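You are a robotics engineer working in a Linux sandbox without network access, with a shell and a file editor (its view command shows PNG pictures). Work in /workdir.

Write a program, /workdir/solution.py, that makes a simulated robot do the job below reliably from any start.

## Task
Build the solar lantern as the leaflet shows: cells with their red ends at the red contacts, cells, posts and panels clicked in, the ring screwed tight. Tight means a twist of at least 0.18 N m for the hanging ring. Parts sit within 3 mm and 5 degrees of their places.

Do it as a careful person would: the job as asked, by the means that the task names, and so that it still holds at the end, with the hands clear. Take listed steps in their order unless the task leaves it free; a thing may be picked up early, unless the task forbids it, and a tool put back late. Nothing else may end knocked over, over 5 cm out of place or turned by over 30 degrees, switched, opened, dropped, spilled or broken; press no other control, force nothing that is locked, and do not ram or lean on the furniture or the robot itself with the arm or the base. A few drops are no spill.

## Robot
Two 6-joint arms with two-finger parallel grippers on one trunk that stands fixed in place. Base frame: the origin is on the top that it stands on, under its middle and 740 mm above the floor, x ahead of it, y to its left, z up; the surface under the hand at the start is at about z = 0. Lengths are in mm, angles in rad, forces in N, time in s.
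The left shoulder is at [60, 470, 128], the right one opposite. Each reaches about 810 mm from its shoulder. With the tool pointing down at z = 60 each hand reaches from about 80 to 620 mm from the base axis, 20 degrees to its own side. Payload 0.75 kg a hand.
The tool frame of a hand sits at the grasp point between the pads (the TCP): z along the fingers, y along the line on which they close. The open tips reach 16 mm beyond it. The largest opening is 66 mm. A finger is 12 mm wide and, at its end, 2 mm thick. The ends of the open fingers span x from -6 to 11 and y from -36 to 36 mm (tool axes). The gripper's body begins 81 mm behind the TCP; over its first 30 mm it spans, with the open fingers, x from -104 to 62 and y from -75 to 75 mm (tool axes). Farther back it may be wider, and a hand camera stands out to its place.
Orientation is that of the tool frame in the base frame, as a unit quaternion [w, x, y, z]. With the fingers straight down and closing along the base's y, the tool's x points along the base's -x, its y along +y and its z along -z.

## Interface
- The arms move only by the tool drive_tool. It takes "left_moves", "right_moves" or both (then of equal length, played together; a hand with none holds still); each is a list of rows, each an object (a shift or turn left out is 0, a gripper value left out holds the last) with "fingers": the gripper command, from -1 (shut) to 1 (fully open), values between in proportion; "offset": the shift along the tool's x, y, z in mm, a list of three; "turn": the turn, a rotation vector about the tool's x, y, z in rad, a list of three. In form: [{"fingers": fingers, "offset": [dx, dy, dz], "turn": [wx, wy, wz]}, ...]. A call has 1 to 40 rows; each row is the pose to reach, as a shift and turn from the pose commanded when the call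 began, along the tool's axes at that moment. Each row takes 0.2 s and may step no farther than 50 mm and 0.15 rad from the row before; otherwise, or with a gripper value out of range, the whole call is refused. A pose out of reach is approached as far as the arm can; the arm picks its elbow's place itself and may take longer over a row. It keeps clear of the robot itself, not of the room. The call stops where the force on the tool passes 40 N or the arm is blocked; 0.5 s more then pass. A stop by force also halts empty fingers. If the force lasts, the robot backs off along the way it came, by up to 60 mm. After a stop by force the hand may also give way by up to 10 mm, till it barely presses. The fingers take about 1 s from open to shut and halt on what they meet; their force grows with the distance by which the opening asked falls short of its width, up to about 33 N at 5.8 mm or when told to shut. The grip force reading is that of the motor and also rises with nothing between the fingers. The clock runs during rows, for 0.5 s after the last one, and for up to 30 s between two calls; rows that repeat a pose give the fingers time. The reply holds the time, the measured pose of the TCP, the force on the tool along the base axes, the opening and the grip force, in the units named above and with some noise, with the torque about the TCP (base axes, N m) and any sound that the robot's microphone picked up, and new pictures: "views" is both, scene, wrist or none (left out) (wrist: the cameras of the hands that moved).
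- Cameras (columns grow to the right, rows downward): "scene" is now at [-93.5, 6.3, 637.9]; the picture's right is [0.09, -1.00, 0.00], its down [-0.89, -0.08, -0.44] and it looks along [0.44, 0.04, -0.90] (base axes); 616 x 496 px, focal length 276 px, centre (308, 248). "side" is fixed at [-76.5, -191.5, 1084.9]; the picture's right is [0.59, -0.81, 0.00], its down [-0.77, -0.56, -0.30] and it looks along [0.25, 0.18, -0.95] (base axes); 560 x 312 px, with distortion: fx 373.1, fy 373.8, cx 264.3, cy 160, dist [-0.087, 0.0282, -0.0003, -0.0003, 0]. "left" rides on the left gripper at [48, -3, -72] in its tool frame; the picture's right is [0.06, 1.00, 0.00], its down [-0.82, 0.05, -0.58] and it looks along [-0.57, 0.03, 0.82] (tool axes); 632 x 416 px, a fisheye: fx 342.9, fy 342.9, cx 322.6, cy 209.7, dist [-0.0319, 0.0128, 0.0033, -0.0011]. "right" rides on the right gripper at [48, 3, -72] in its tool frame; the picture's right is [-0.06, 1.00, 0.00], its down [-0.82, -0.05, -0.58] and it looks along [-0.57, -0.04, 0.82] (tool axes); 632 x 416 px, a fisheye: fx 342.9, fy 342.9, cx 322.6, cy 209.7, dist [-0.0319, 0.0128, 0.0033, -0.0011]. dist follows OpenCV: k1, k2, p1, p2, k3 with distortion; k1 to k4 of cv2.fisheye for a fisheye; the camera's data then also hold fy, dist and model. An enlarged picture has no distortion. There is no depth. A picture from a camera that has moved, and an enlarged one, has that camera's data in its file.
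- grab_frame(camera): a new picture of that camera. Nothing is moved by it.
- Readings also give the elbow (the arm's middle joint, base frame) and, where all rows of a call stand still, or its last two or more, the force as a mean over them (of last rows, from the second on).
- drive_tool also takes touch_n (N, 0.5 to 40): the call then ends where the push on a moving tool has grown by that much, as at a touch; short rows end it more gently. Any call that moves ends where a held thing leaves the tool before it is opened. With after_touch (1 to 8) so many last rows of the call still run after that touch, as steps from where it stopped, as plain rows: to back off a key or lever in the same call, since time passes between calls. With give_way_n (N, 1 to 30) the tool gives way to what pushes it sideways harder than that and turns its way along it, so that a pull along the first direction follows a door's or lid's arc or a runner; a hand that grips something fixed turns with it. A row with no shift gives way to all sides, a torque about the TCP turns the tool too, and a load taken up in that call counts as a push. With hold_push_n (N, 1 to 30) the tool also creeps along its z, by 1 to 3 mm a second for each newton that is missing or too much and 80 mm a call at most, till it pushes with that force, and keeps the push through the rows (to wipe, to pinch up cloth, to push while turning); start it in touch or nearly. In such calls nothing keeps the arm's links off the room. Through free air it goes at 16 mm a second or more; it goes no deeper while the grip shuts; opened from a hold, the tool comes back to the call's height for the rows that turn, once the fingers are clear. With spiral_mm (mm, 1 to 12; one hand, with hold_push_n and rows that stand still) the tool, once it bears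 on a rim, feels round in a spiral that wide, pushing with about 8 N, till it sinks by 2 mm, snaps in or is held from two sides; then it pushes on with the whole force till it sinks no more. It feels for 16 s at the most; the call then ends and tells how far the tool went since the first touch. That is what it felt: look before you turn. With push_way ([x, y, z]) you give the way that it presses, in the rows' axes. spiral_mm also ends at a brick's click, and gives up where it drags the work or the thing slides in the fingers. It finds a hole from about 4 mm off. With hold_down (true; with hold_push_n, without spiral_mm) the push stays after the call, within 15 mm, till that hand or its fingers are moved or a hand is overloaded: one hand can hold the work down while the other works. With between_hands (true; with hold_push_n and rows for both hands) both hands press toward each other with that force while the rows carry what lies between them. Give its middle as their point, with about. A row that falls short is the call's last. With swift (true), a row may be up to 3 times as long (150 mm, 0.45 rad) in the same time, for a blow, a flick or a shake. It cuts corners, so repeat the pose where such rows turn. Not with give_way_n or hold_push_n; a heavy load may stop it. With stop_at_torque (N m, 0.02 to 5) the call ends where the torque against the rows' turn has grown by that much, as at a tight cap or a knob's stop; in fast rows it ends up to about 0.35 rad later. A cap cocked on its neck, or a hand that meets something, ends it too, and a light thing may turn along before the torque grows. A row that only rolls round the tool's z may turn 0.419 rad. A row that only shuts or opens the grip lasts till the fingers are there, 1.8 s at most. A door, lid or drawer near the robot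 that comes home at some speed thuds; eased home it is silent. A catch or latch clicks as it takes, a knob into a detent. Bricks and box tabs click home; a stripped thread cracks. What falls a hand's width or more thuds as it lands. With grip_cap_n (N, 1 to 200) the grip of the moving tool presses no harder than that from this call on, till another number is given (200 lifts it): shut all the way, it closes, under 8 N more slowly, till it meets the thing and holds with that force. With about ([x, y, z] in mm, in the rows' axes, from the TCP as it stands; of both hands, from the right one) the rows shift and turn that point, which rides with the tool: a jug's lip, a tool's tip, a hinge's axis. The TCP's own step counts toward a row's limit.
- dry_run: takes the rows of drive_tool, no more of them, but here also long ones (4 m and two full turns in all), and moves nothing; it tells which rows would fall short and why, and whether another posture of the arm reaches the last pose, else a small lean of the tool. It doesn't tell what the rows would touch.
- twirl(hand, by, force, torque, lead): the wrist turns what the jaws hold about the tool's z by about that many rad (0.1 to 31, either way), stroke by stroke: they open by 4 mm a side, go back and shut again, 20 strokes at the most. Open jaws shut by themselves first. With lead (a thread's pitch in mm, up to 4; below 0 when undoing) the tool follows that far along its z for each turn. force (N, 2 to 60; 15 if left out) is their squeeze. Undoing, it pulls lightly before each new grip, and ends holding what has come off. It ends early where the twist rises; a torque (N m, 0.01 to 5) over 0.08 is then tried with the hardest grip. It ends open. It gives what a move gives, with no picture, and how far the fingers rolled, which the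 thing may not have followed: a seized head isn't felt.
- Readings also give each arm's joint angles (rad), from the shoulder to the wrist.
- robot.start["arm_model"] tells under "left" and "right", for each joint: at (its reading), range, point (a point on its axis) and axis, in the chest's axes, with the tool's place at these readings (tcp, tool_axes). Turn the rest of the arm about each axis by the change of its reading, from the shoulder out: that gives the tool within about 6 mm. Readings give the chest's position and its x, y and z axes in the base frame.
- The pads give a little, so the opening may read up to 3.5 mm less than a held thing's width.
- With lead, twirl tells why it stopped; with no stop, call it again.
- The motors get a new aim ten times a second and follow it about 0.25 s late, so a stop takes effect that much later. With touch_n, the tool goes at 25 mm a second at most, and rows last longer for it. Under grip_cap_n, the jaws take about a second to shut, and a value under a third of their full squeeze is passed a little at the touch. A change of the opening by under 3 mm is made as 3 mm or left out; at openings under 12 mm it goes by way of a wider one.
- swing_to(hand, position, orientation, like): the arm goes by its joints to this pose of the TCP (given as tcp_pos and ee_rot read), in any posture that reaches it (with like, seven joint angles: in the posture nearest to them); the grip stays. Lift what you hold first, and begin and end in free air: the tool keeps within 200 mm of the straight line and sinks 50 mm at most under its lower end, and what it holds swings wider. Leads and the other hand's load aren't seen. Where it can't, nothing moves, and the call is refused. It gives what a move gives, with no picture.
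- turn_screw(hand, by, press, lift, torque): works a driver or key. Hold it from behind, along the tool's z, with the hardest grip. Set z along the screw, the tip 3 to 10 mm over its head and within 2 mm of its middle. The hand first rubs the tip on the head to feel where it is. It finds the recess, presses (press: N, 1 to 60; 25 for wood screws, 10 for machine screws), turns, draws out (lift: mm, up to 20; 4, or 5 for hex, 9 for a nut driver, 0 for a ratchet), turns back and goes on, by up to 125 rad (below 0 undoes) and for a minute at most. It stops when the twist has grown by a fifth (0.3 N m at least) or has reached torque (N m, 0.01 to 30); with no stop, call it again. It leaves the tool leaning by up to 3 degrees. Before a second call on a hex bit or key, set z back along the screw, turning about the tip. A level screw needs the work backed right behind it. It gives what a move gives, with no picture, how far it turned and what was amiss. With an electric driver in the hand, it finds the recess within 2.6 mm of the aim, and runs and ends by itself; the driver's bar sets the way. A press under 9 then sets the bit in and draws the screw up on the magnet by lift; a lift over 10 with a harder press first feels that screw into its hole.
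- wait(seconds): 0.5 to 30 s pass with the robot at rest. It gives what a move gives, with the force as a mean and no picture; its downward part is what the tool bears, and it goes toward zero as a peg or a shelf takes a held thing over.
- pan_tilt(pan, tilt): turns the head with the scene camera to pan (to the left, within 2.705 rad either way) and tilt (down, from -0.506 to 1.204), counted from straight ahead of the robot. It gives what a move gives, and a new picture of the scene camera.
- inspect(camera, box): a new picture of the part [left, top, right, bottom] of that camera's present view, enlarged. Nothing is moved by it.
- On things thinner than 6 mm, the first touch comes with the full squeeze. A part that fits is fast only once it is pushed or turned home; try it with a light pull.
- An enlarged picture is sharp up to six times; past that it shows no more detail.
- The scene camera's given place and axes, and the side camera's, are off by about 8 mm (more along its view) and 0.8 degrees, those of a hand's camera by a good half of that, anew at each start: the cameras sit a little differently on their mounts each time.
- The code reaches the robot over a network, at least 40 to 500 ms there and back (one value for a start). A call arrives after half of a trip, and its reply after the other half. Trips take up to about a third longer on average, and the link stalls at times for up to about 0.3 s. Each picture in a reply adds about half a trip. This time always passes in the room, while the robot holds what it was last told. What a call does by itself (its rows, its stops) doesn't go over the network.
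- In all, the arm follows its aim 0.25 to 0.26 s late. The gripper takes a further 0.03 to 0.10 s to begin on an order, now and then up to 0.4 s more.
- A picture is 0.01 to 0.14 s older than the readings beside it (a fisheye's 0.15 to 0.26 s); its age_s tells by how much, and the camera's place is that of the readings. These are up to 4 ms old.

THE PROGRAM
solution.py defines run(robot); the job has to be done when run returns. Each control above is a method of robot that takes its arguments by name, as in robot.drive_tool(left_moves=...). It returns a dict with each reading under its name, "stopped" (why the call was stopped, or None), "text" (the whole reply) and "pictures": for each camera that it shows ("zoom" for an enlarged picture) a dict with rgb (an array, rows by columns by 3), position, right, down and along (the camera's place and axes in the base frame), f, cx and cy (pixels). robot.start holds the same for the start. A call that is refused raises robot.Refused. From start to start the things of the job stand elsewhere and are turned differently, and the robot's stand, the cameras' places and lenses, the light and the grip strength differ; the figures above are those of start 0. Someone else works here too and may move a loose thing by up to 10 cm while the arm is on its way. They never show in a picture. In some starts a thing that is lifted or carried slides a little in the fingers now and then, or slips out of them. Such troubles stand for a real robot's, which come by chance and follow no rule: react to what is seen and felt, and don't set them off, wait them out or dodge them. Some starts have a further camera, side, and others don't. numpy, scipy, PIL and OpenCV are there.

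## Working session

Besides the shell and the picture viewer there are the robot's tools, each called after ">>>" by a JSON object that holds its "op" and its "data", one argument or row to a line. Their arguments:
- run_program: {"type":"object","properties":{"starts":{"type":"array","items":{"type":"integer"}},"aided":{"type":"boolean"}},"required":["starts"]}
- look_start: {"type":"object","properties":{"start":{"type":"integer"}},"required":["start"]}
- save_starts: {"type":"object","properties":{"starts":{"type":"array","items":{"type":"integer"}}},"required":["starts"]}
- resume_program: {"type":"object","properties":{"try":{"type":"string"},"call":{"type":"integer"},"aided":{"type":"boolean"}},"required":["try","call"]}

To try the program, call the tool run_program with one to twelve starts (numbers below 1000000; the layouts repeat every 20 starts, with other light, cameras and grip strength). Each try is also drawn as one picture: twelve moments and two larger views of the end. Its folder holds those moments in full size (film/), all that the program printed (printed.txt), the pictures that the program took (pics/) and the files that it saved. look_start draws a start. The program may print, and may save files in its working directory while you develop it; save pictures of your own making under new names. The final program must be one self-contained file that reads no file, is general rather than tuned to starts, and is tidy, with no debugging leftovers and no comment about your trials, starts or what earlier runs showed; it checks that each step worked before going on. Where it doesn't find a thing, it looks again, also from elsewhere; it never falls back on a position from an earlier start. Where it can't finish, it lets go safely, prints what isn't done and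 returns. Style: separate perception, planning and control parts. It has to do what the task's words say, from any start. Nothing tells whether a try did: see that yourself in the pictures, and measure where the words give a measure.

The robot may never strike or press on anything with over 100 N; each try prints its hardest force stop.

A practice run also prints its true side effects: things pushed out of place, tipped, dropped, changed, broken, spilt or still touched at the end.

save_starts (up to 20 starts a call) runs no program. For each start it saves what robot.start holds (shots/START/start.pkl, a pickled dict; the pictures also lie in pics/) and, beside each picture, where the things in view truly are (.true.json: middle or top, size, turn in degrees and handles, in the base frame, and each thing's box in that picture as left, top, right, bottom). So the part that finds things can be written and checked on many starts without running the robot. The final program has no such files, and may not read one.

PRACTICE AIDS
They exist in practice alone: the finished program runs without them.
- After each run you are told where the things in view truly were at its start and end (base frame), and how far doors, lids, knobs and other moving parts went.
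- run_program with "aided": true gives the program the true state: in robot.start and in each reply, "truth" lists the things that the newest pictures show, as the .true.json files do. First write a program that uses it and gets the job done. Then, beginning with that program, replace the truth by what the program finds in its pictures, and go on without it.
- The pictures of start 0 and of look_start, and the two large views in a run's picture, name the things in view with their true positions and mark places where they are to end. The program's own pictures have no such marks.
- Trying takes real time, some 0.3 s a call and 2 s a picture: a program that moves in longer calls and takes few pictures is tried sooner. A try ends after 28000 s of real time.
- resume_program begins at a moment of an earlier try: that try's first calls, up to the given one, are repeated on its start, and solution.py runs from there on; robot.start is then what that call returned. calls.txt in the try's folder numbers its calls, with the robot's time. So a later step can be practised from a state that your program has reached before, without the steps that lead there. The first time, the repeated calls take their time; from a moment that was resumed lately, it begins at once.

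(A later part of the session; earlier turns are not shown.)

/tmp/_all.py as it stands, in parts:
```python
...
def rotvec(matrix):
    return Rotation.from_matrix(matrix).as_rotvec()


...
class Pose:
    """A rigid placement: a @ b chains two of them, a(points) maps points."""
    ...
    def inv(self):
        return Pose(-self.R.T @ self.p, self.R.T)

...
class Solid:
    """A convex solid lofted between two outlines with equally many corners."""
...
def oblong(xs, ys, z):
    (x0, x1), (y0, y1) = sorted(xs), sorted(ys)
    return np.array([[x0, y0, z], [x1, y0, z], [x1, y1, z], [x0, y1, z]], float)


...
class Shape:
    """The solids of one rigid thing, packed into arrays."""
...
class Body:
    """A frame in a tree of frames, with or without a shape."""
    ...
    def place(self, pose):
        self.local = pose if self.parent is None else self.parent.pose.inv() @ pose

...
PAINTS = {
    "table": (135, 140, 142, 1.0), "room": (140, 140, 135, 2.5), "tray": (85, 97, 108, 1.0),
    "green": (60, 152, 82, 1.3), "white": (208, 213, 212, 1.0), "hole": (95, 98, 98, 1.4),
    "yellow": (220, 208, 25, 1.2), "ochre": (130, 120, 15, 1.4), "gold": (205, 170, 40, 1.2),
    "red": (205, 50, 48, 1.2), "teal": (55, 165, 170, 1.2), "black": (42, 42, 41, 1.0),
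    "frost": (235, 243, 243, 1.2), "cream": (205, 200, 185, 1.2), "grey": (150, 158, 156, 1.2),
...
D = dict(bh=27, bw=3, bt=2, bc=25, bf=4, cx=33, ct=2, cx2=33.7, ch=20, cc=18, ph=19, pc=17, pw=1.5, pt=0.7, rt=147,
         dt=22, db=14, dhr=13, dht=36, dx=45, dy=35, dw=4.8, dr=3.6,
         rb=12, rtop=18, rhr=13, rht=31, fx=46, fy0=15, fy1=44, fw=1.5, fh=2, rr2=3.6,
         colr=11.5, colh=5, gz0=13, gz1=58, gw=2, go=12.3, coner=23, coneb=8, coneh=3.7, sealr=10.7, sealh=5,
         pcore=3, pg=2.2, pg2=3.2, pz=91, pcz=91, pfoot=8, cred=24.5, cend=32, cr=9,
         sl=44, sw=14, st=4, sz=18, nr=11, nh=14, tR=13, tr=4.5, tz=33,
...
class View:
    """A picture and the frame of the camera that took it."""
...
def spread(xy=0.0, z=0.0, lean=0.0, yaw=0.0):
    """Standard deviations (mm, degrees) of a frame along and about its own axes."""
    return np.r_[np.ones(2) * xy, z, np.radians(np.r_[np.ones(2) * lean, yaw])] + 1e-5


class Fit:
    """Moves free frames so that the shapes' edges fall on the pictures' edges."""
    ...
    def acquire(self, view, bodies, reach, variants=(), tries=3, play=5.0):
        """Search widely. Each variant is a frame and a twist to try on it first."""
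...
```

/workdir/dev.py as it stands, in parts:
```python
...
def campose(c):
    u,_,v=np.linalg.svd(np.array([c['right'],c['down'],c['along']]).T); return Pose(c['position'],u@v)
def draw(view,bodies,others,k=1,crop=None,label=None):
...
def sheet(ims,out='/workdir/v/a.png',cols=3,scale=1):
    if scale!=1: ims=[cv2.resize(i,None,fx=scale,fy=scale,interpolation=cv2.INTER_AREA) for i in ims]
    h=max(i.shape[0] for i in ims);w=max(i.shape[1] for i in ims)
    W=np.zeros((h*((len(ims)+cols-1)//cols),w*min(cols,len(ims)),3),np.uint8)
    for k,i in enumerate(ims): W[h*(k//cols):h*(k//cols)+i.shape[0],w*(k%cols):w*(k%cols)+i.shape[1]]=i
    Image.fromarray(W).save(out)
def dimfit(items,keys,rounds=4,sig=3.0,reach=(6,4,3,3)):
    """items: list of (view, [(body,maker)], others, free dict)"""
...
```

```bash
cd /workdir; cat dev.py base0.py mont.py
```

```text
import sys; sys.path.insert(0,"/workdir")
import glob,pickle,json,time,sys,os
_src=''.join(open(f).read() for f in sorted(glob.glob('/workdir/src/[a-y]_*.py')))
open('/tmp/_all.py','w').write(_src)
exec(compile(_src,'/tmp/_all.py','exec'))
from PIL import Image
np.set_printoptions(precision=2,suppress=True,linewidth=200)
def campose(c):
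    u,_,v=np.linalg.svd(np.array([c['right'],c['down'],c['along']]).T); return Pose(c['position'],u@v)
def draw(view,bodies,others,k=1,crop=None,label=None):
    im=cv2.resize(view.rgb,None,fx=k,fy=k,interpolation=cv2.INTER_CUBIC)
    for b in bodies:
        o=Outline(view,b,others,4)
        if not len(o): continue
        o.search(3); w=o.match(1.2)[1]
        for p,x in zip((o.pixels+.5)*k-.5,w): cv2.circle(im,(int(p[0]*16),int(p[1]*16)),12,(0,0,255) if x>.5 else (255,0,255),-1,cv2.LINE_AA,4)
    if crop: im=np.ascontiguousarray(im[int(crop[1]*k):int(crop[3]*k),int(crop[0]*k):int(crop[2]*k)])
    if label: cv2.putText(im,label,(4,16),0,.55,(255,128,0),2)
    return im
def sheet(ims,out='/workdir/v/a.png',cols=3,scale=1):
    if scale!=1: ims=[cv2.resize(i,None,fx=scale,fy=scale,interpolation=cv2.INTER_AREA) for i in ims]
    h=max(i.shape[0] for i in ims);w=max(i.shape[1] for i in ims)
    W=np.zeros((h*((len(ims)+cols-1)//cols),w*min(cols,len(ims)),3),np.uint8)
    for k,i in enumerate(ims): W[h*(k//cols):h*(k//cols)+i.shape[0],w*(k%cols):w*(k%cols)+i.shape[1]]=i
    Image.fromarray(W).save(out)
def dimfit(items,keys,rounds=4,sig=3.0,reach=(6,4,3,3)):
    """items: list of (view, [(body,maker)], others, free dict)"""
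    for rd in range(rounds):
        nodes=[];sg=[]
        for v,bs,ot,fr in items:
            for n,s in fr.items():
                if n not in nodes: nodes.append(n); sg.append(s)
        N=6*len(nodes); outs=[]
        makers={b:m for v,bs,ot,fr in items for b,m in bs}
        dV={}
        for b,m in makers.items():
            b.shape=m(); dV[b]=[]
            for k in keys:
                D[k]+=.01; dV[b].append((m().vertices-b.shape.vertices)/.01); D[k]-=.01
            dV[b]=np.array(dV[b])
        for v,bs,ot,fr in items:
            for b,m in bs:
                o=Outline(v,b,ot,3)
                if len(o)==0: continue
                o.search(reach[min(rd,len(reach)-1)]); J=o.jacobian(nodes); Jb=o.jacobian([b])[:,:3] if b not in v.camera.chain() else 0
                dP=dV[b][:,o.ends[:,0]]*(1-o.share)+dV[b][:,o.ends[:,1]]*o.share
                outs.append((o,np.c_[J,np.einsum('knj,nj->nk',dP,Jb)],dP))
        st=np.r_[1/np.concatenate(sg)**2,np.ones(len(keys))/sig**2]; acc=np.zeros(len(st))
        for s in np.geomspace(reach[min(rd,len(reach)-1)]/2,.8,8):
            H=np.diag(st); g=-st*acc
            for o,J,dP in outs:
                m,w=o.match(s); w=w/(o.noise()**2+s*s); H+=J.T@(J*w[:,None]); g+=J.T@(m*w)
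            d=np.linalg.solve(H,g); acc+=d
            for n,t in zip(nodes,d[:N].reshape(-1,6)): n.local=n.local.nudged(t)
            for k,x in zip(keys,d[N:]): D[k]+=x
            for o,J,dP in outs: o.points=o.points+np.einsum('k,knj->nj',d[N:],dP)
        for b,m in makers.items(): b.shape=m()
    sd=np.sqrt(np.diag(np.linalg.inv(H)))[N:]
    print(', '.join(f"{k}={D[k]:.2f}({s:.2f})" for k,s in zip(keys,sd)))
def rect(view,pose,xs,ys,k=6,grid=5):
    X,Y=np.meshgrid(np.arange(xs[0],xs[1],1/k),np.arange(ys[1],ys[0],-1/k))
    uv=view.project(pose(np.c_[X.ravel(),Y.ravel(),0*X.ravel()])).reshape(*X.shape,2).astype(np.float32)
    im=cv2.remap(view.rgb,uv,None,cv2.INTER_CUBIC)
    for x in range(int(np.ceil(xs[0]/grid))*grid,xs[1],grid):
        for y in range(int(np.ceil(ys[0]/grid))*grid,ys[1],grid):
            cv2.circle(im,(int((x-xs[0])*k),int((ys[1]-y)*k)),1,(255,0,0) if x%(2*grid)==0 and y%(2*grid)==0 else (0,0,255),-1)
        if x%(2*grid)==0: cv2.putText(im,str(x),(int((x-xs[0])*k)-8,12),0,.4,(255,0,255),1)
    for y in range(int(np.ceil(ys[0]/grid/2))*grid*2,ys[1],grid*2): cv2.putText(im,str(y),(0,int((ys[1]-y)*k)+4),0,.4,(255,0,255),1)
    return im
import numpy as np, pickle, time
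from scipy.spatial.transform import Rotation as Rot
def qR(q): return Rot.from_quat([q[1],q[2],q[3],q[0]]).as_matrix()
def Rq(R):
    q=Rot.from_matrix(R).as_quat(); return [float(q[3]),float(q[0]),float(q[1]),float(q[2])]
def rv(v): return Rot.from_rotvec(v).as_matrix()
def lg(R): return Rot.from_matrix(R).as_rotvec()
DOWN=np.diag([-1.,1,-1])
def ori(yaw,tilt=0): return rv([0,0,np.radians(yaw)])@DOWN@rv([0,np.radians(tilt),0])
LOG=[]
class Bot:
    def __init__(s,robot):
        s.r=robot; s.last=robot.start; s.cmd={}
    def call(s,name,**k):
        t=time.time()
        r=getattr(s.r,name)(**k)
        if 'left_tcp_pos' in r: s.last=r
        LOG.append((name,k,{a:b for a,b in r.items() if a!='pictures'},{c:{a:b for a,b in p.items() if a!='rgb'} for c,p in r.get('pictures',{}).items()},time.time()-t))
        return r
    def pose(s,h): return np.array(s.last[h+'_tcp_pos']),qR(s.last[h+'_ee_rot'])
    def swing(s,h,p,R):
        r=s.call('swing_to',hand=h,position=[float(x) for x in p],orientation=Rq(R)); s.cmd[h]=(np.array(p,float),R); return r
    def go(s,h,p,R=None,step=30,f=None,hold=0,**k):
        p0,R0=s.cmd[h]; R=R0 if R is None else R
        d=R0.T@(np.array(p,float)-p0); w=lg(R0.T@R)
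        n=int(max(1,np.ceil(np.linalg.norm(d)/step),np.ceil(np.linalg.norm(w)/0.14)))
        rows=[dict(offset=(d*min(i,n)/n).tolist(),turn=(w*min(i,n)/n).tolist()) for i in range(1,n+1+hold)]
        if f is not None:
            for x in rows: x['fingers']=f
        r=s.call('drive_tool',**{h+'_moves':rows},**k); s.cmd[h]=(np.array(p,float),R); return r
    def err(s,h):
        p,R=s.pose(h); p0,R0=s.cmd[h]
        return np.round(p-p0,1),np.round(np.degrees(lg(R@R0.T)),2)
    def save(s): pickle.dump(LOG,open('log.pkl','wb'))
class Kin:
    J=[0,1,3,4,5,6]
    def __init__(s,start,h):
        m=start['arm_model'][h]; c=np.array(start['chest position'])
        s.at=np.array(m['at'])[s.J]; s.pt=np.array(m['point'])[s.J]+[0,0,128]; a=np.array(m['axis'])[s.J]; s.ax=a/np.linalg.norm(a,axis=1)[:,None]
        s.p=np.array(m['tcp'])+[0,0,128]; u,_,v=np.linalg.svd(np.array(m['tool_axes']).T); s.R=u@v
    def fk(s,q,jac=False):
        R=np.eye(3); t=np.zeros(3); A=[];P=[]
        for i in range(6):
            A.append(R@s.ax[i]); P.append(R@s.pt[i]+t)
            Ri=rv(s.ax[i]*(q[i]-s.at[i])); t=t+R@(s.pt[i]-Ri@s.pt[i]); R=R@Ri
        p=R@s.p+t
        if not jac: return p,R@s.R
        return p,R@s.R,np.array([np.r_[np.cross(a,p-x),a] for a,x in zip(A,P)]).T
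    def ik(s,p,R,q):
        q=np.array(q,float)
        for _ in range(30):
            p1,R1,J=s.fk(q,True); e=np.r_[p-p1,lg(R@R1.T)]
            d=np.linalg.solve(J,e); q+=d*min(1,0.3/max(1e-9,abs(d).max()))
            if abs(d).max()<1e-7: break
        return q
def camR(c): return np.array([c['right'],c['down'],c['along']]).T
def proj(c,P):
    X=(np.atleast_2d(P)-np.array(c['position']))@camR(c)
    if c.get('model')=='fisheye':
        r=np.hypot(X[:,0],X[:,1])+1e-9; th=np.arctan2(r,X[:,2]); k=c['dist']
        td=th*(1+k[0]*th**2+k[1]*th**4+k[2]*th**6+k[3]*th**8); xy=X[:,:2]*(td/r)[:,None]
    else: xy=X[:,:2]/X[:,2:]
    return xy*c['f']+[c['cx'],c['cy']]
def back(c,uv,z):
    d=camR(c)@[(uv[0]-c['cx'])/c['f'],(uv[1]-c['cy'])/c['f'],1]; p=np.array(c['position']); return p+d*(z-p[2])/d[2]
import sys
from PIL import Image
def mont(files,out,cols=2,scale=1):
    ims=[Image.open(f).convert('RGB') for f in files]
    if scale!=1: ims=[i.resize((int(i.width*scale),int(i.height*scale)),Image.LANCZOS) for i in ims]
    w=max(i.width for i in ims);h=max(i.height for i in ims)
    W=Image.new('RGB',(w*cols,h*((len(ims)+cols-1)//cols)))
    for k,i in enumerate(ims): W.paste(i,(w*(k%cols),h*(k//cols)))
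    W.save(out)
if __name__=='__main__':
    mont(sys.argv[4:],sys.argv[1],int(sys.argv[2]),float(sys.argv[3]))
```

View /workdir/start0/pics/000_scene.png

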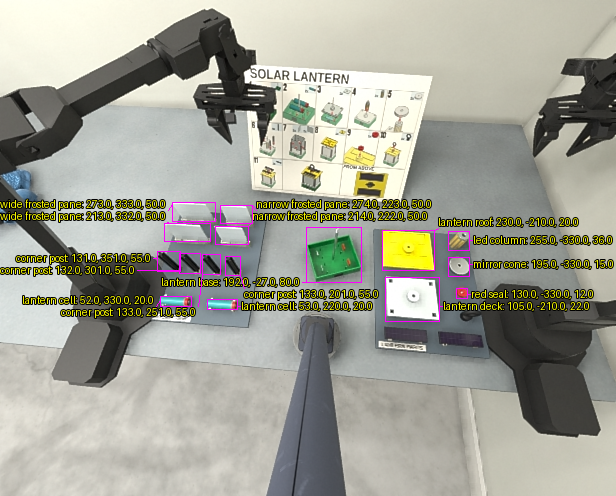

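```bash
cd /workdir; python3 mont.py v/a.png 3 0.66 ds/baseA.png ds/baseB.png ds/baseE.png ds/g0_own.png ds/g2_own.png ds/g4_own.png; python3 - <<'E'
import pickle,json
s=pickle.load(open('/workdir/shots/0/start.pkl','rb'))
print(s.keys()); print(json.dumps(s['arm_model'])[:2500]); print(s['text'][:600])
print({k:(v if k!='rgb' else v.shape) for k,v in s['pictures']['left'].items()})
E
```

```text
dict_keys(['stopped', 'text', 'clock', 'left_tcp_pos', 'left_ee_rot', 'left_force', 'left_torque', 'left_grip_width', 'left_grasp_force', 'left_joint angles', 'left_elbow', 'right_tcp_pos', 'right_ee_rot', 'right_force', 'right_torque', 'right_grip_width', 'right_grasp_force', 'right_joint angles', 'right_elbow', 'chest position', 'chest axes', 'head pan, tilt', 'pictures', 'arm_model'])
{"left": {"at": [0.73723, 0.23963, 0.0, 1.30568, 0.00035, 1.61984, 0.73321], "range": [[-3.05433, 3.05433], [-1.81514, 1.22173], [0.0, 0.0], [0.03491, 3.10669], [-3.05433, 3.05433], [-1.8326, 2.19911], [-3.05433, 3.05433]], "point": [[60.0, 470.0, -48.0], [60.0, 470.0, 0.0], [60.0, 470.0, 0.0], [155.5, 383.3, 277.3], [303.5, 248.8, 282.5], [377.5, 181.6, 285.0], [375.7, 183.3, 180.3]], "axis": [[0.0, 0.0, -1.0], [0.6723, 0.7403, 0.0], [0.0, 0.0, 0.0], [0.6723, 0.7403, 0.0], [-0.7401, 0.6721, -0.0256], [0.6723, 0.7403, -0.0004], [0.0176, -0.0155, 0.9997]], "slides": [false, false, false, false, false, false, false], "tcp": [374.1, 184.7, 85.3], "tool_axes": [[-0.9999, 0.0032, 0.0169], [0.0035, 0.9999, 0.0155], [-0.0168, 0.0155, -0.9997]]}, "right": {"at": [0.00541, -0.06562, 0.0, 1.72142, -0.0007, 1.50727, 0.00471], "range": [[-3.05433, 3.05433], [-1.81514, 1.22173], [0.0, 0.0], [0.03491, 3.10669], [-3.05433, 3.05433], [-1.8326, 2.19911], [-3.05433, 3.05433]], "point": [[60.0, -470.0, -48.0], [60.0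, -470.0, 0.0], [60.0, -470.0, 0.0], [99.8, -469.8, 303.3], [299.0, -468.7, 286.3], [398.7, -468.2, 277.8], [396.4, -468.3, 173.1]], "axis": [[0.0, 0.0, 1.0], [-0.0054, 1.0, 0.0], [0.0, 0.0, 0.0], [-0.0054, 1.0, 0.0], [0.9964, 0.0053, -0.0849], [-0.0054, 1.0, -0.0007], [-0.0214, -0.0009, -0.9998]], "slides": [false, false, false, false, false, false, false], "tcp": [394.5, -468.4, 78.1], "tool_axes": [[-0.9998, 0.0001, 0.0206], [0.0001, 1.0, -0.0009], [-0.0206, -0.0009, -0.9998]]}}
clock: 0.0
left_tcp_pos: [374.2, 184.7, 213.3]
left_ee_rot: [-0.009, 0.002, 1.0, 0.008]
left_force: [-0.8, -0.6, 0.1]
left_torque: [-0.02, -0.03, 0.0]
left_grip_width: 66.0
left_grasp_force: 0.1
left_joint angles: [0.737, 0.239, 0.0, 1.306, 0.0, 1.62, 0.733]
left_elbow: [156.0, 382.8, 404.9]
right_tcp_pos: [394.4, -468.6, 206.2]
right_ee_rot: [-0.01, 0.0, 1.0, 0.0]
right_force: [0.3, 0.1, 0.0]
right_torque: [-0.04, -0.02, 0.0]
right_grip_width: 66.0
right_grasp_force: 0.1
right_joint angles: [0.005, -0.066, 0.0, 1.721, 0.0, 1.508, 0.005]
right_elbow: [99.9, -470.0, 431.1]
chest position: [0.0,
{'position': array([327.2, 180.7, 284.8]), 'right': array([-0.0565,  0.9983,  0.0167]), 'down': array([0.8263, 0.0374, 0.562 ]), 'along': array([ 0.5603,  0.0455, -0.827 ]), 'f': 342.9, 'cx': 322.6, 'cy': 209.7, 'fy': 342.9, 'dist': array([-0.0319,  0.0128,  0.0033, -0.0011]), 'model': 'fisheye', 'age_s': 0.172, 'rgb': (416, 632, 3)}
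```

View /workdir/v/a.png

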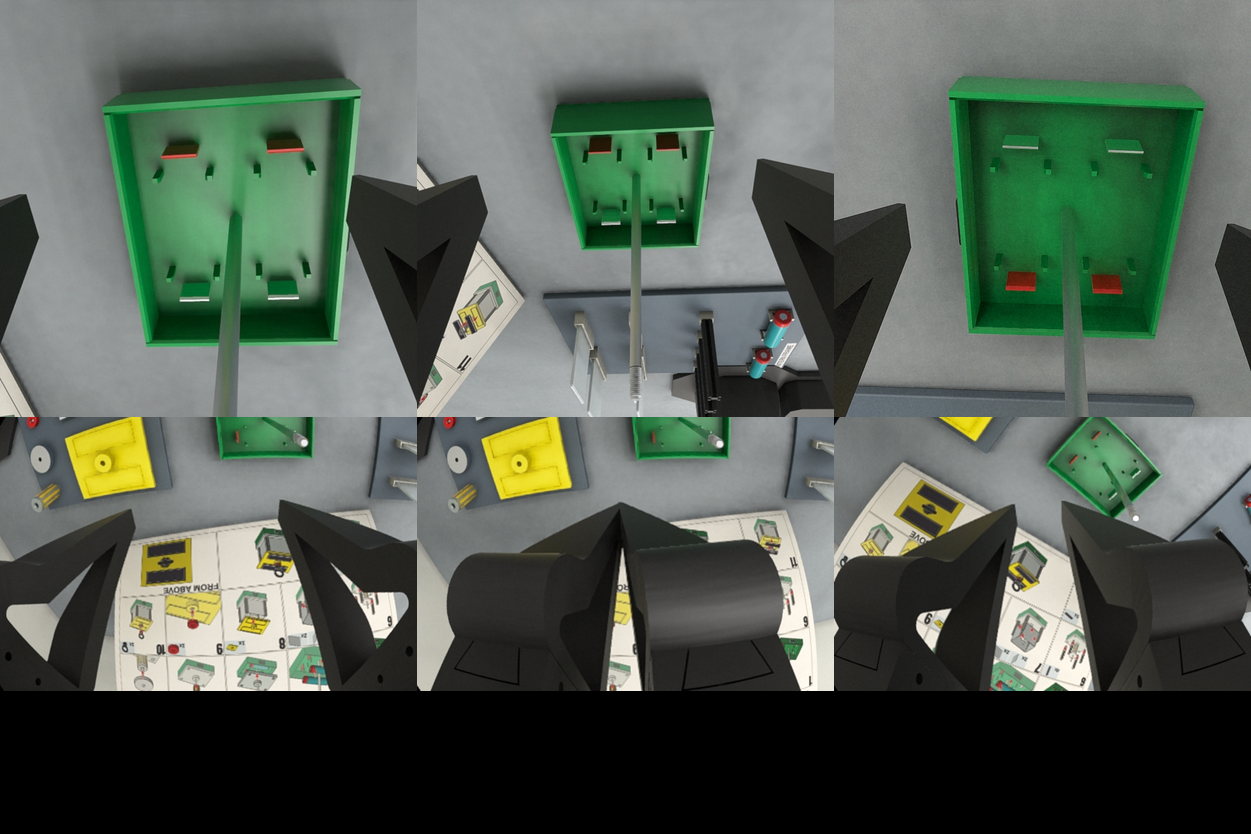

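```bash
cd /workdir; ls v runs/002_start4/pics runs/003_start4/pics | head -90; python3 mont.py v/a.png 3 0.66 ds/postA.png ds/postB.png ds/postC.png ds/paneA.png ds/paneB.png ds/cellA.png; python3 mont.py v/b.png 3 0.66 ds/deckA.png ds/deckB.png ds/roofB.png ds/panA.png ds/ringA.png ds/colB.png
```

```text
runs/002_start4/pics:
000_left.json
000_left.png
000_right.json
000_right.png
000_scene.json
000_scene.png
000_side.json
000_side.png
001_zoom.json
001_zoom.png
002_zoom.json
002_zoom.png
003_zoom.json
003_zoom.png
004_zoom.json
004_zoom.png
005_zoom.json
005_zoom.png
006_zoom.json
006_zoom.png
007_zoom.json
007_zoom.png
008_zoom.json
008_zoom.png
009_zoom.json
009_zoom.png

runs/003_start4/pics:
000_left.json
000_left.png
000_right.json
000_right.png
000_scene.json
000_scene.png
000_side.json
000_side.png
003_scene.json
003_scene.png
004_zoom.json
004_zoom.png
005_right.json
005_right.png
005_scene.json
005_scene.png
006_zoom.json
006_zoom.png
007_right.json
007_right.png
007_scene.json
007_scene.png
008_right.json
008_right.png
008_scene.json
008_scene.png
009_zoom.json
009_zoom.png

v:
a.png
all0.png
all1.png
b.png
```

View /workdir/v/a.png

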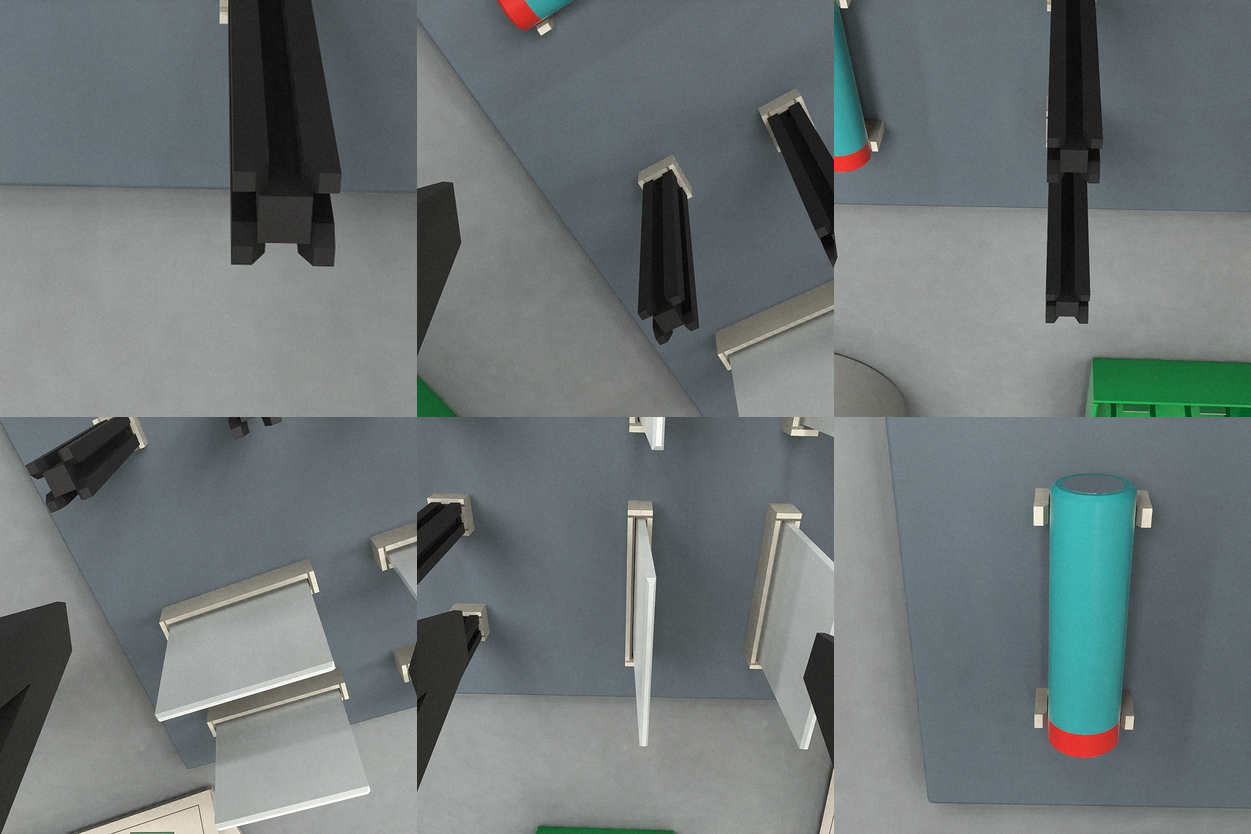

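View /workdir/v/b.png

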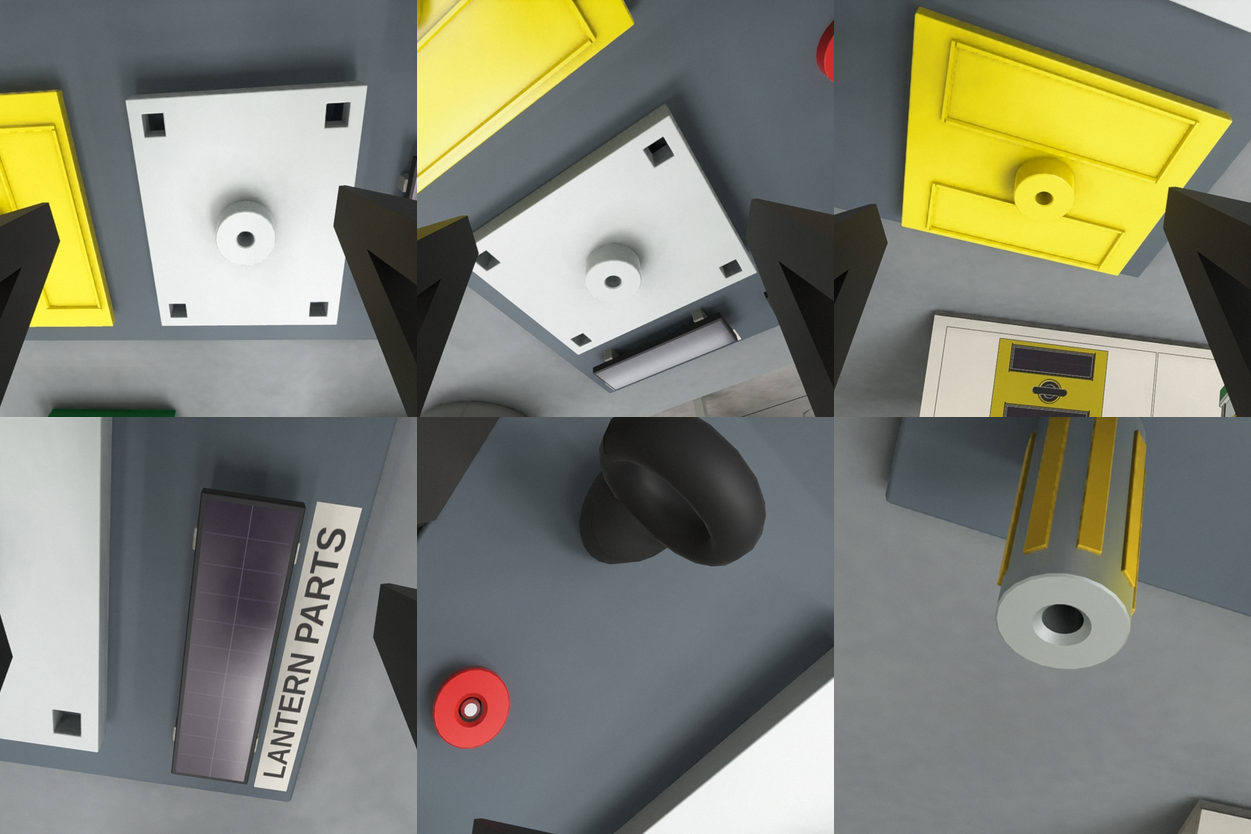

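```bash
cd /workdir; head -20 solution.py; ls runs/004_start4 runs/006_start4; python3 - <<'E'
import pickle,glob,json
L=pickle.load(open(glob.glob('/workdir/runs/003_start4/log.pkl')[0],'rb'))
seen=set()
for n,k,r,p,t in L:
    if n in seen: continue
    seen.add(n); print('==',n,{a:(b if 'moves' not in a else len(b)) for a,b in k.items()},list(r.keys())); print(r['text'][:900]); print(p if n=='inspect' else '')
print(open(glob.glob('/workdir/shots/0/pics/*scene*true.json')[0]).read()[:900])
E
```

```text
import numpy as np, pickle, time
from scipy.spatial.transform import Rotation as Rot
def qR(q): return Rot.from_quat([q[1],q[2],q[3],q[0]]).as_matrix()
def Rq(R):
    q=Rot.from_matrix(R).as_quat(); return [float(q[3]),float(q[0]),float(q[1]),float(q[2])]
def rv(v): return Rot.from_rotvec(v).as_matrix()
def lg(R): return Rot.from_matrix(R).as_rotvec()
DOWN=np.diag([-1.,1,-1])
def ori(yaw,tilt=0): return rv([0,0,np.radians(yaw)])@DOWN@rv([0,np.radians(tilt),0])
LOG=[]
class Bot:
    def __init__(s,robot):
        s.r=robot; s.last=robot.start; s.cmd={}
    def call(s,name,**k):
        t=time.time()
        r=getattr(s.r,name)(**k)
        if 'left_tcp_pos' in r: s.last=r
        LOG.append((name,k,{a:b for a,b in r.items() if a!='pictures'},{c:{a:b for a,b in p.items() if a!='rgb'} for c,p in r.get('pictures',{}).items()},time.time()-t))
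        return r
    def pose(s,h): return np.array(s.last[h+'_tcp_pos']),qR(s.last[h+'_ee_rot'])
runs/004_start4:
calls.txt
film
film.png
idx.pkl
log.pkl
pics
printed.txt
solution.py

runs/006_start4:
calls.txt
film
film.png
fr.pkl
pics
printed.txt
solution.py
== swing_to {'hand': 'right', 'position': [200.0, -200.0, 260.0], 'orientation': [0.0, 0.0, 1.0, 0.0]} ['stopped', 'text', 'clock', 'left_tcp_pos', 'left_ee_rot', 'left_force', 'left_torque', 'left_grip_width', 'left_grasp_force', 'left_joint angles', 'left_elbow', 'right_tcp_pos', 'right_ee_rot', 'right_force', 'right_torque', 'right_grip_width', 'right_grasp_force', 'right_joint angles', 'right_elbow', 'chest position', 'chest axes', 'head pan, tilt']
clock: 2.1
left_tcp_pos: [395.3, 261.7, 214.5]
left_ee_rot: [-0.009, 0.001, 1.0, 0.007]
left_force: [-4.1, 2.2, -2.1]
left_torque: [-0.09, -0.04, -0.03]
left_grip_width: 66.0
left_grasp_force: 0.0
left_joint angles: [0.557, 0.134, 0.0, 1.447, -0.002, 1.585, 0.553]
left_elbow: [144.1, 418.1, 417.1]
right_tcp_pos: [200.9, -200.7, 248.7]
right_ee_rot: [-0.01, -0.001, 1.0, -0.016]
right_force: [1.8, 1.9, -3.5]
right_torque: [0.07, -0.03, 0.08]
right_grip_width: 66.0
right_grasp_force: 0.1
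right_joint angles: [1.087, -0.159, 0.0, 1.681, 0.003, 1.656, 1.084]
right_elbow: [64.9, -459.9, 434.0]
chest position: [-0.2, 0.1, 128.0]
chest axes: [[1.0, 0.0, 0.0], [0.0, 1.0, 0.0], [0.0, 0.0, 1.0]]
head pan, tilt: [-0.003, 1.201]

== drive_tool {'right_moves': 12, 'views': 'scene'} ['stopped', 'text', 'clock', 'left_tcp_pos', 'left_ee_rot', 'left_force', 'left_torque', 'left_grip_width', 'left_grasp_force', 'left_joint angles', 'left_elbow', 'right_tcp_pos', 'right_ee_rot', 'right_force', 'right_torque', 'right_grip_width', 'right_grasp_force', 'right_joint angles', 'right_elbow', "right joints allow a turn about the tool's z of", 'chest position', 'chest axes', 'head pan, tilt']
clock: 6.8
left_tcp_pos: [201.9, 259.9, 255.5]
left_ee_rot: [-0.004, 0.001, 1.0, 0.009]
left_force: [3.6, -4.3, 3.0]
left_torque: [-0.03, -0.02, -0.08]
left_grip_width: 66.0
left_grasp_force: 0.1
left_joint angles: [0.977, -0.332, 0.0, 1.822, -0.002, 1.67, 0.976]
left_elbow: [37.1, 505.1, 431.0]
right_tcp_pos: [172.2, -61.8, 253.1]
right_ee_rot: [-0.012, -0.702, 0.712, -0.006]
right_force: [-2.2, -9.4, -5.8]
right_torque: [0.06, -0.05, -0.09]
right_grip_width: 66.0
right_grasp_force: 0.2
right_joint angles: [1.302, 0.253, 0.0, 1.154, 0.002, 1.761, -0.255]
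right_elbow: [94.8, -342.2, 403.9]
right joints allow a turn about the tool's z of: [3.316, -2.793]
chest position: [-0.2, 0.1, 128.0]
chest axes: [[1.0, 0.0, 0.0], [0.0, 1.0, 0.0], [0.0, 0.0, 1.0]]
head pan, tilt: [-0.003, 1.201]

== inspect {'camera': 'scene', 'box': [250, 60, 490, 250]} ['stopped', 'text', '2.57 times; it has an f, cx and cy of its own']
2.57 times; it has an f, cx and cy of its own
{'zoom': {'position': array([-1.002e+02, -2.000e-01,  6.324e+02]), 'right': array([-0.0029, -1.    ,  0.    ]), 'down': array([-0.932 ,  0.0027, -0.3624]), 'along': array([ 0.3624, -0.001 , -0.932 ]), 'f': 758.4, 'cx': 148.9, 'cy': 486.7, 'age_s': 0.032}}
== dry_run {'right_moves': 1} ['stopped', 'text', 'every row is in reach']
every row is in reach

== wait {'seconds': 3} ['stopped', 'text', 'clock', 'left_tcp_pos', 'left_ee_rot', 'left_force', 'left_mean force', 'left_torque', 'left_grip_width', 'left_grasp_force', 'left_joint angles', 'left_elbow', 'right_tcp_pos', 'right_ee_rot', 'right_force', 'right_mean force', 'right_torque', 'right_grip_width', 'right_grasp_force', 'right_joint angles', 'right_elbow', 'chest position', 'chest axes', 'head pan, tilt']
clock: 56.5
left_tcp_pos: [200.3, 260.7, 255.4]
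left_ee_rot: [-0.004, 0.002, 1.0, 0.009]
left_force: [1.1, -0.1, -0.8]
left_mean force: [0.79, -0.53, 0.22]
left_torque: [0.03, 0.03, -0.02]
left_grip_width: 66.0
left_grasp_force: 0.1
left_joint angles: [0.983, -0.339, 0.0, 1.827, -0.002, 1.672, 0.977]
left_elbow: [36.0, 506.0, 431.0]
right_tcp_pos: [200.5, 0.6, 184.7]
right_ee_rot: [-0.016, -0.706, 0.708, -0.007]
right_force: [2.9, 10.3, 2.6]
right_mean force: [3.36, 10.32, 2.41]
right_torque: [-0.05, 0.01, -0.01]
right_grip_width: 66.0
right_grasp_force: 0.1
right_joint angles: [1.279, 0.513, 0.0, 0.976, 0.002, 1.688, -0.288]
right_elbow: [116.9, -278.9, 360.2]
chest position: [-0.2, 0.1, 128.0]
chest axes: [[1.0, 0.0, 0.0], [0.0, 1.0, 0.0], [0.0, 0.0, 1.0]]
head pan, tilt: [-0.003, 1.201]

{"time_s": 0.0, "things": [{"name": "lantern base", "centre": [192.0, -27.0, 80.0], "size": [112.0, 94.0, 161.0], "yaw": -71.0, "tilt": 0, "foot_top_z": [0.0, 161.0], "box": [306, 227, 361, 282]}, {"name": "lantern deck", "centre": [105.0, -210.0, 22.0], "size": [112.0, 92.0, 28.0], "yaw": -90.0, "tilt": 0, "foot_top_z": [8.0, 36.0], "box": [385, 277, 439, 321]}, {"name": "led column", "centre": [255.0, -330.0, 36.0], "size": [24.0, 23.0, 56.0], "yaw": -90.0, "tilt": 0, "foot_top_z": [8.0, 64.0], "box": [448, 231, 469, 250]}, {"name": "mirror cone", "centre": [195.0, -330.0, 15.0], "size": [47.0, 45.0, 14.0], "yaw": -90.0, "tilt": 0, "foot_top_z": [8.0, 22.0], "box": [448, 257, 469, 276]}, {"name": "wide frosted pane", "centre": [213.0, 332.0, 50.0], "size": [85.0, 3.0, 83.0], "yaw": -89.0, "tilt": 2, "foot_top_z": [8.0, 91.0], "box": [164, 223, 210, 241]}, {"name": "narrow frosted pane"
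```

```bash
cd /workdir; python3 - <<'E'
exec(open('/workdir/dev.py').read())
S=[pickle.load(open(f'shots/{i}/start.pkl','rb')) for i in range(20)]
sheet([s['pictures']['scene']['rgb'][60:400] for s in S[:12]],'v/a.png',3,0.7)
I=dict(pickle.load(open('ds/idx.pkl','rb')))
ims=[cv2.resize((255*(I[k]['rgb'][130:416,120:520]/255.)**.55).astype(np.uint8),None,fx=1.6,fy=1.6) for k in ('g0_own','g4_own')]
ims+=[(255*(I[k]['rgb']/255.)**.6).astype(np.uint8) for k in ('g0','g3')]
sheet(ims,'v/b.png',2)
E
```

```text
(no output)
```

View /workdir/v/a.png

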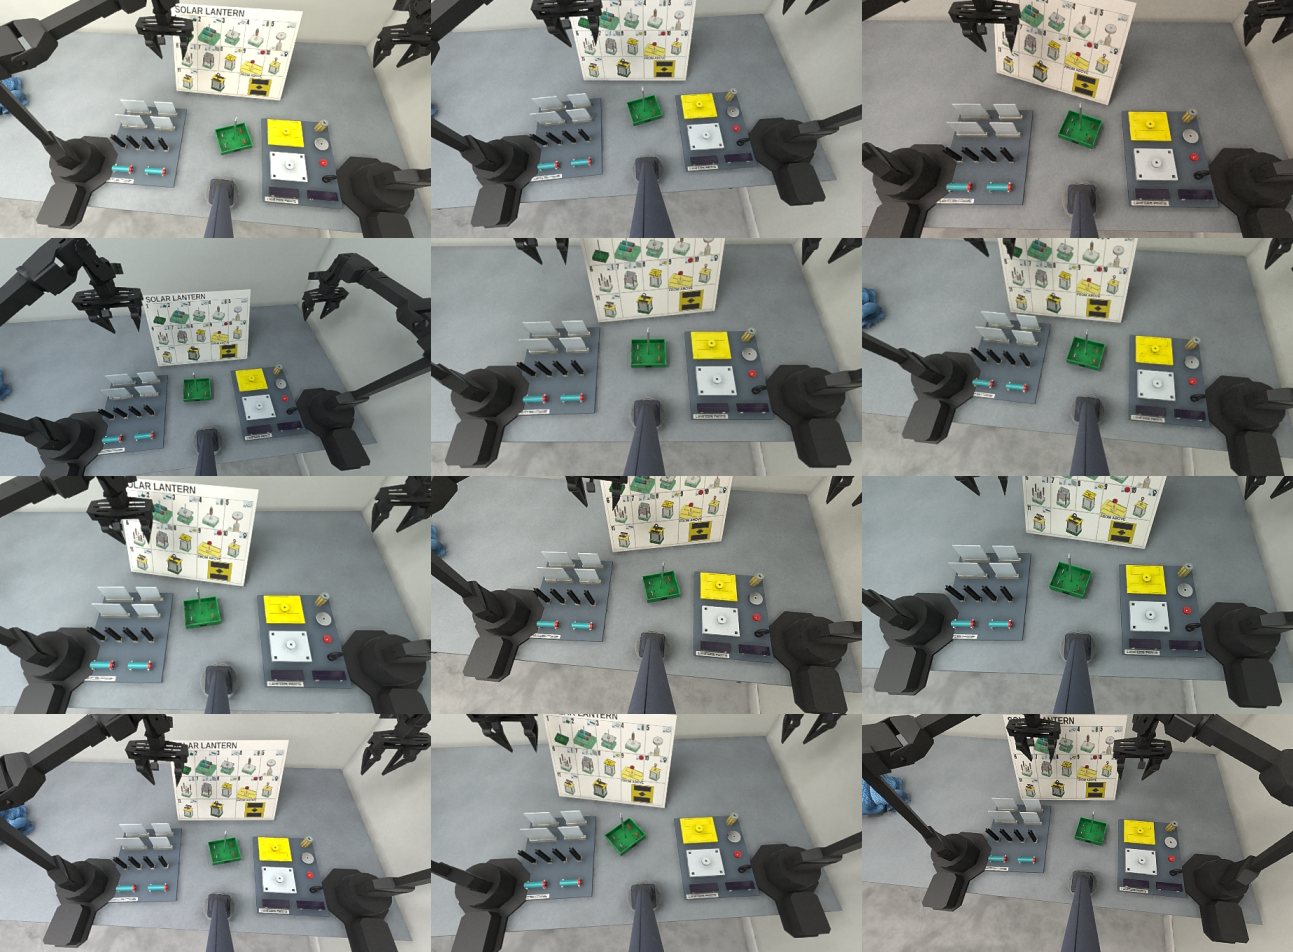

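View /workdir/v/b.png

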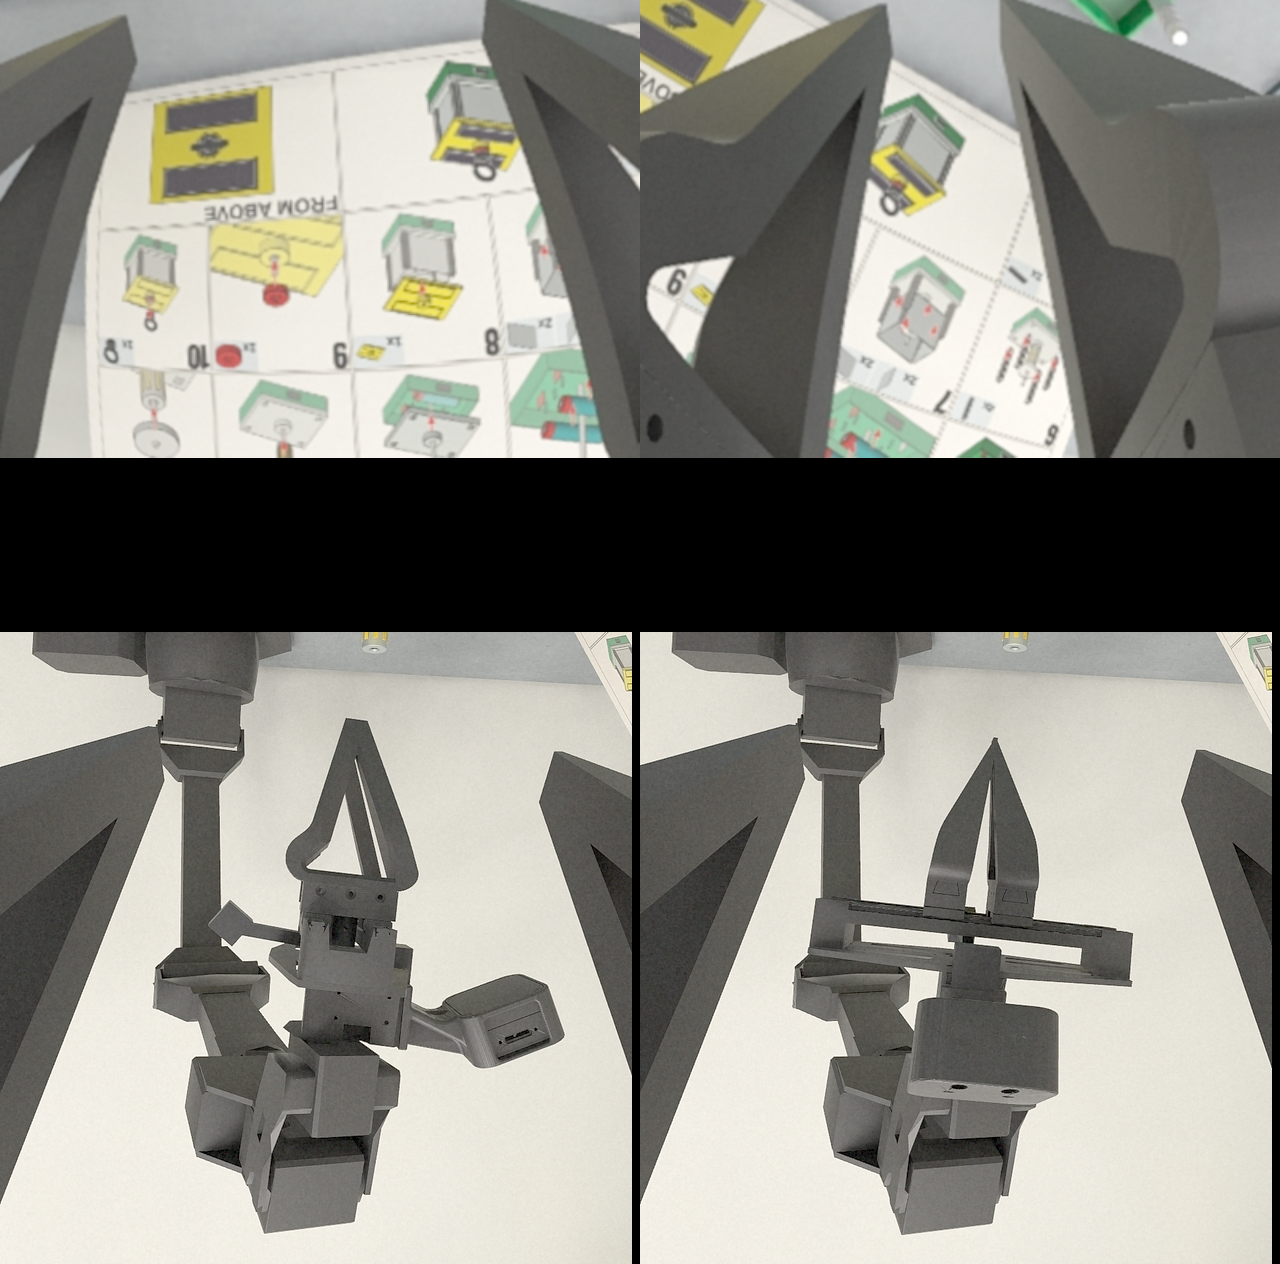

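```bash
cd /workdir; cat > t_finger.py <<'E'
exec(open('/workdir/dev.py').read())
import base0
S=[pickle.load(open(f'shots/{i}/start.pkl','rb')) for i in range(20)]
def toolpose(s,h):
    m=s['arm_model'][h]; u,_,v=np.linalg.svd(np.array(m['tool_axes']).T); return Pose(np.array(m['tcp'])+[0,0,128],u@v)
for i in range(6):
    for h in ('left','right'):
        c=S[i]['pictures'][h]; M=toolpose(S[i],h).inv()@campose(c); print(i,h,M.p,M.R[:,2],c['f'],c['rgb'].shape,S[i][h+'_grip_width'])
D.update(f0=-3.5,f1=7.5,fs0=.37,fs1=.37,ft=2,fs=.42,fi=.04,fz=16)
PAINTS['table']=(135,140,142,2.5)
def fshape(side):
    d=D
    def section(s): return oblong((d['f0']-d['fs0']*s,d['f1']+d['fs1']*s),(side*d['fi']*s,side*(d['ft']+d['fs']*s)),d['fz']-s)
    return Shape([Solid(section(0),section(36),"black",rims=(True,False))])
items=[];nodes=[]
def add(c,T,w,cam=None,tool=None):
    if tool is None:
        tool=Body('t',None,T); cam=Body('c',None,None,tool); cam.place(campose(c))
    fs=[Body('f',fshape(s),Pose([0,s*w/2,0]),tool) for s in (-1,1)]
    v=View(c,cam); free={cam:spread(3,4,.4,.4)}
    Fit(free,fs).acquire(v,fs,40,play=2)
    items.append((v,[(f,(lambda s=s:fshape(s))) for f,s in zip(fs,(-1,1))],fs,free)); return cam,tool
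for i in range(20):
    for h in ('left','right'):
        c=S[i]['pictures'][h]; T=toolpose(S[i],h); cam,tool=add(c,T,66); nodes.append((cam,T.inv()@campose(c)))
dimfit(items,['f0','f1','fs0','fs1','ft','fs','fi'],sig=1.0)
d=np.array([np.r_[cam.local.p-M.p,np.degrees(rotvec(cam.local.R@M.R.T))] for cam,M in nodes]); print(d.mean(0),d.std(0))
sheet([draw(v,fs,fs,1.5,(100,100,540,330)) for v,_,fs,_ in items[:6]],cols=2)
E
python3 t_finger.py
```

```text
0 left [ 48.09  -3.06 -70.75] [-0.57  0.03  0.82] 342.9 (416, 632, 3) 66.0
0 right [ 46.59   2.83 -71.66] [-0.57 -0.03  0.82] 342.9 (416, 632, 3) 66.0
1 left [ 48.29  -3.23 -70.35] [-0.58  0.04  0.82] 342.9 (416, 632, 3) 65.9
1 right [ 46.06   2.48 -71.64] [-0.58 -0.03  0.82] 342.9 (416, 632, 3) 65.9
2 left [ 46.81  -3.14 -70.51] [-0.57  0.03  0.82] 342.9 (416, 632, 3) 65.9
2 right [ 48.24   3.67 -71.72] [-0.57 -0.04  0.82] 342.9 (416, 632, 3) 65.9
3 left [ 48.31  -2.85 -70.83] [-0.57  0.04  0.82] 342.9 (416, 632, 3) 66.1
3 right [ 46.85   2.08 -71.58] [-0.57 -0.03  0.82] 342.9 (416, 632, 3) 66.1
4 left [ 46.6   -2.96 -70.05] [-0.57  0.04  0.82] 342.9 (416, 632, 3) 66.0
4 right [ 48.38   3.55 -71.79] [-0.57 -0.03  0.82] 342.9 (416, 632, 3) 66.0
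5 left [ 46.49  -2.83 -70.66] [-0.58  0.03  0.82] 342.9 (416, 632, 3) 66.0
5 right [ 48.5    3.29 -71.71] [-0.58 -0.03  0.82] 342.9 (416, 632, 3) 66.0
f0=-0.64(0.44), f1=7.58(0.42), fs0=0.50(0.05), fs1=0.22(0.01), ft=-1.38(0.14), fs=-0.06(0.02), fi=0.37(0.02)
[-1.45 -1.71 -0.79 -0.06  0.31 -0.17] [3.69 2.86 3.99 0.24 0.39 0.6 ]
```

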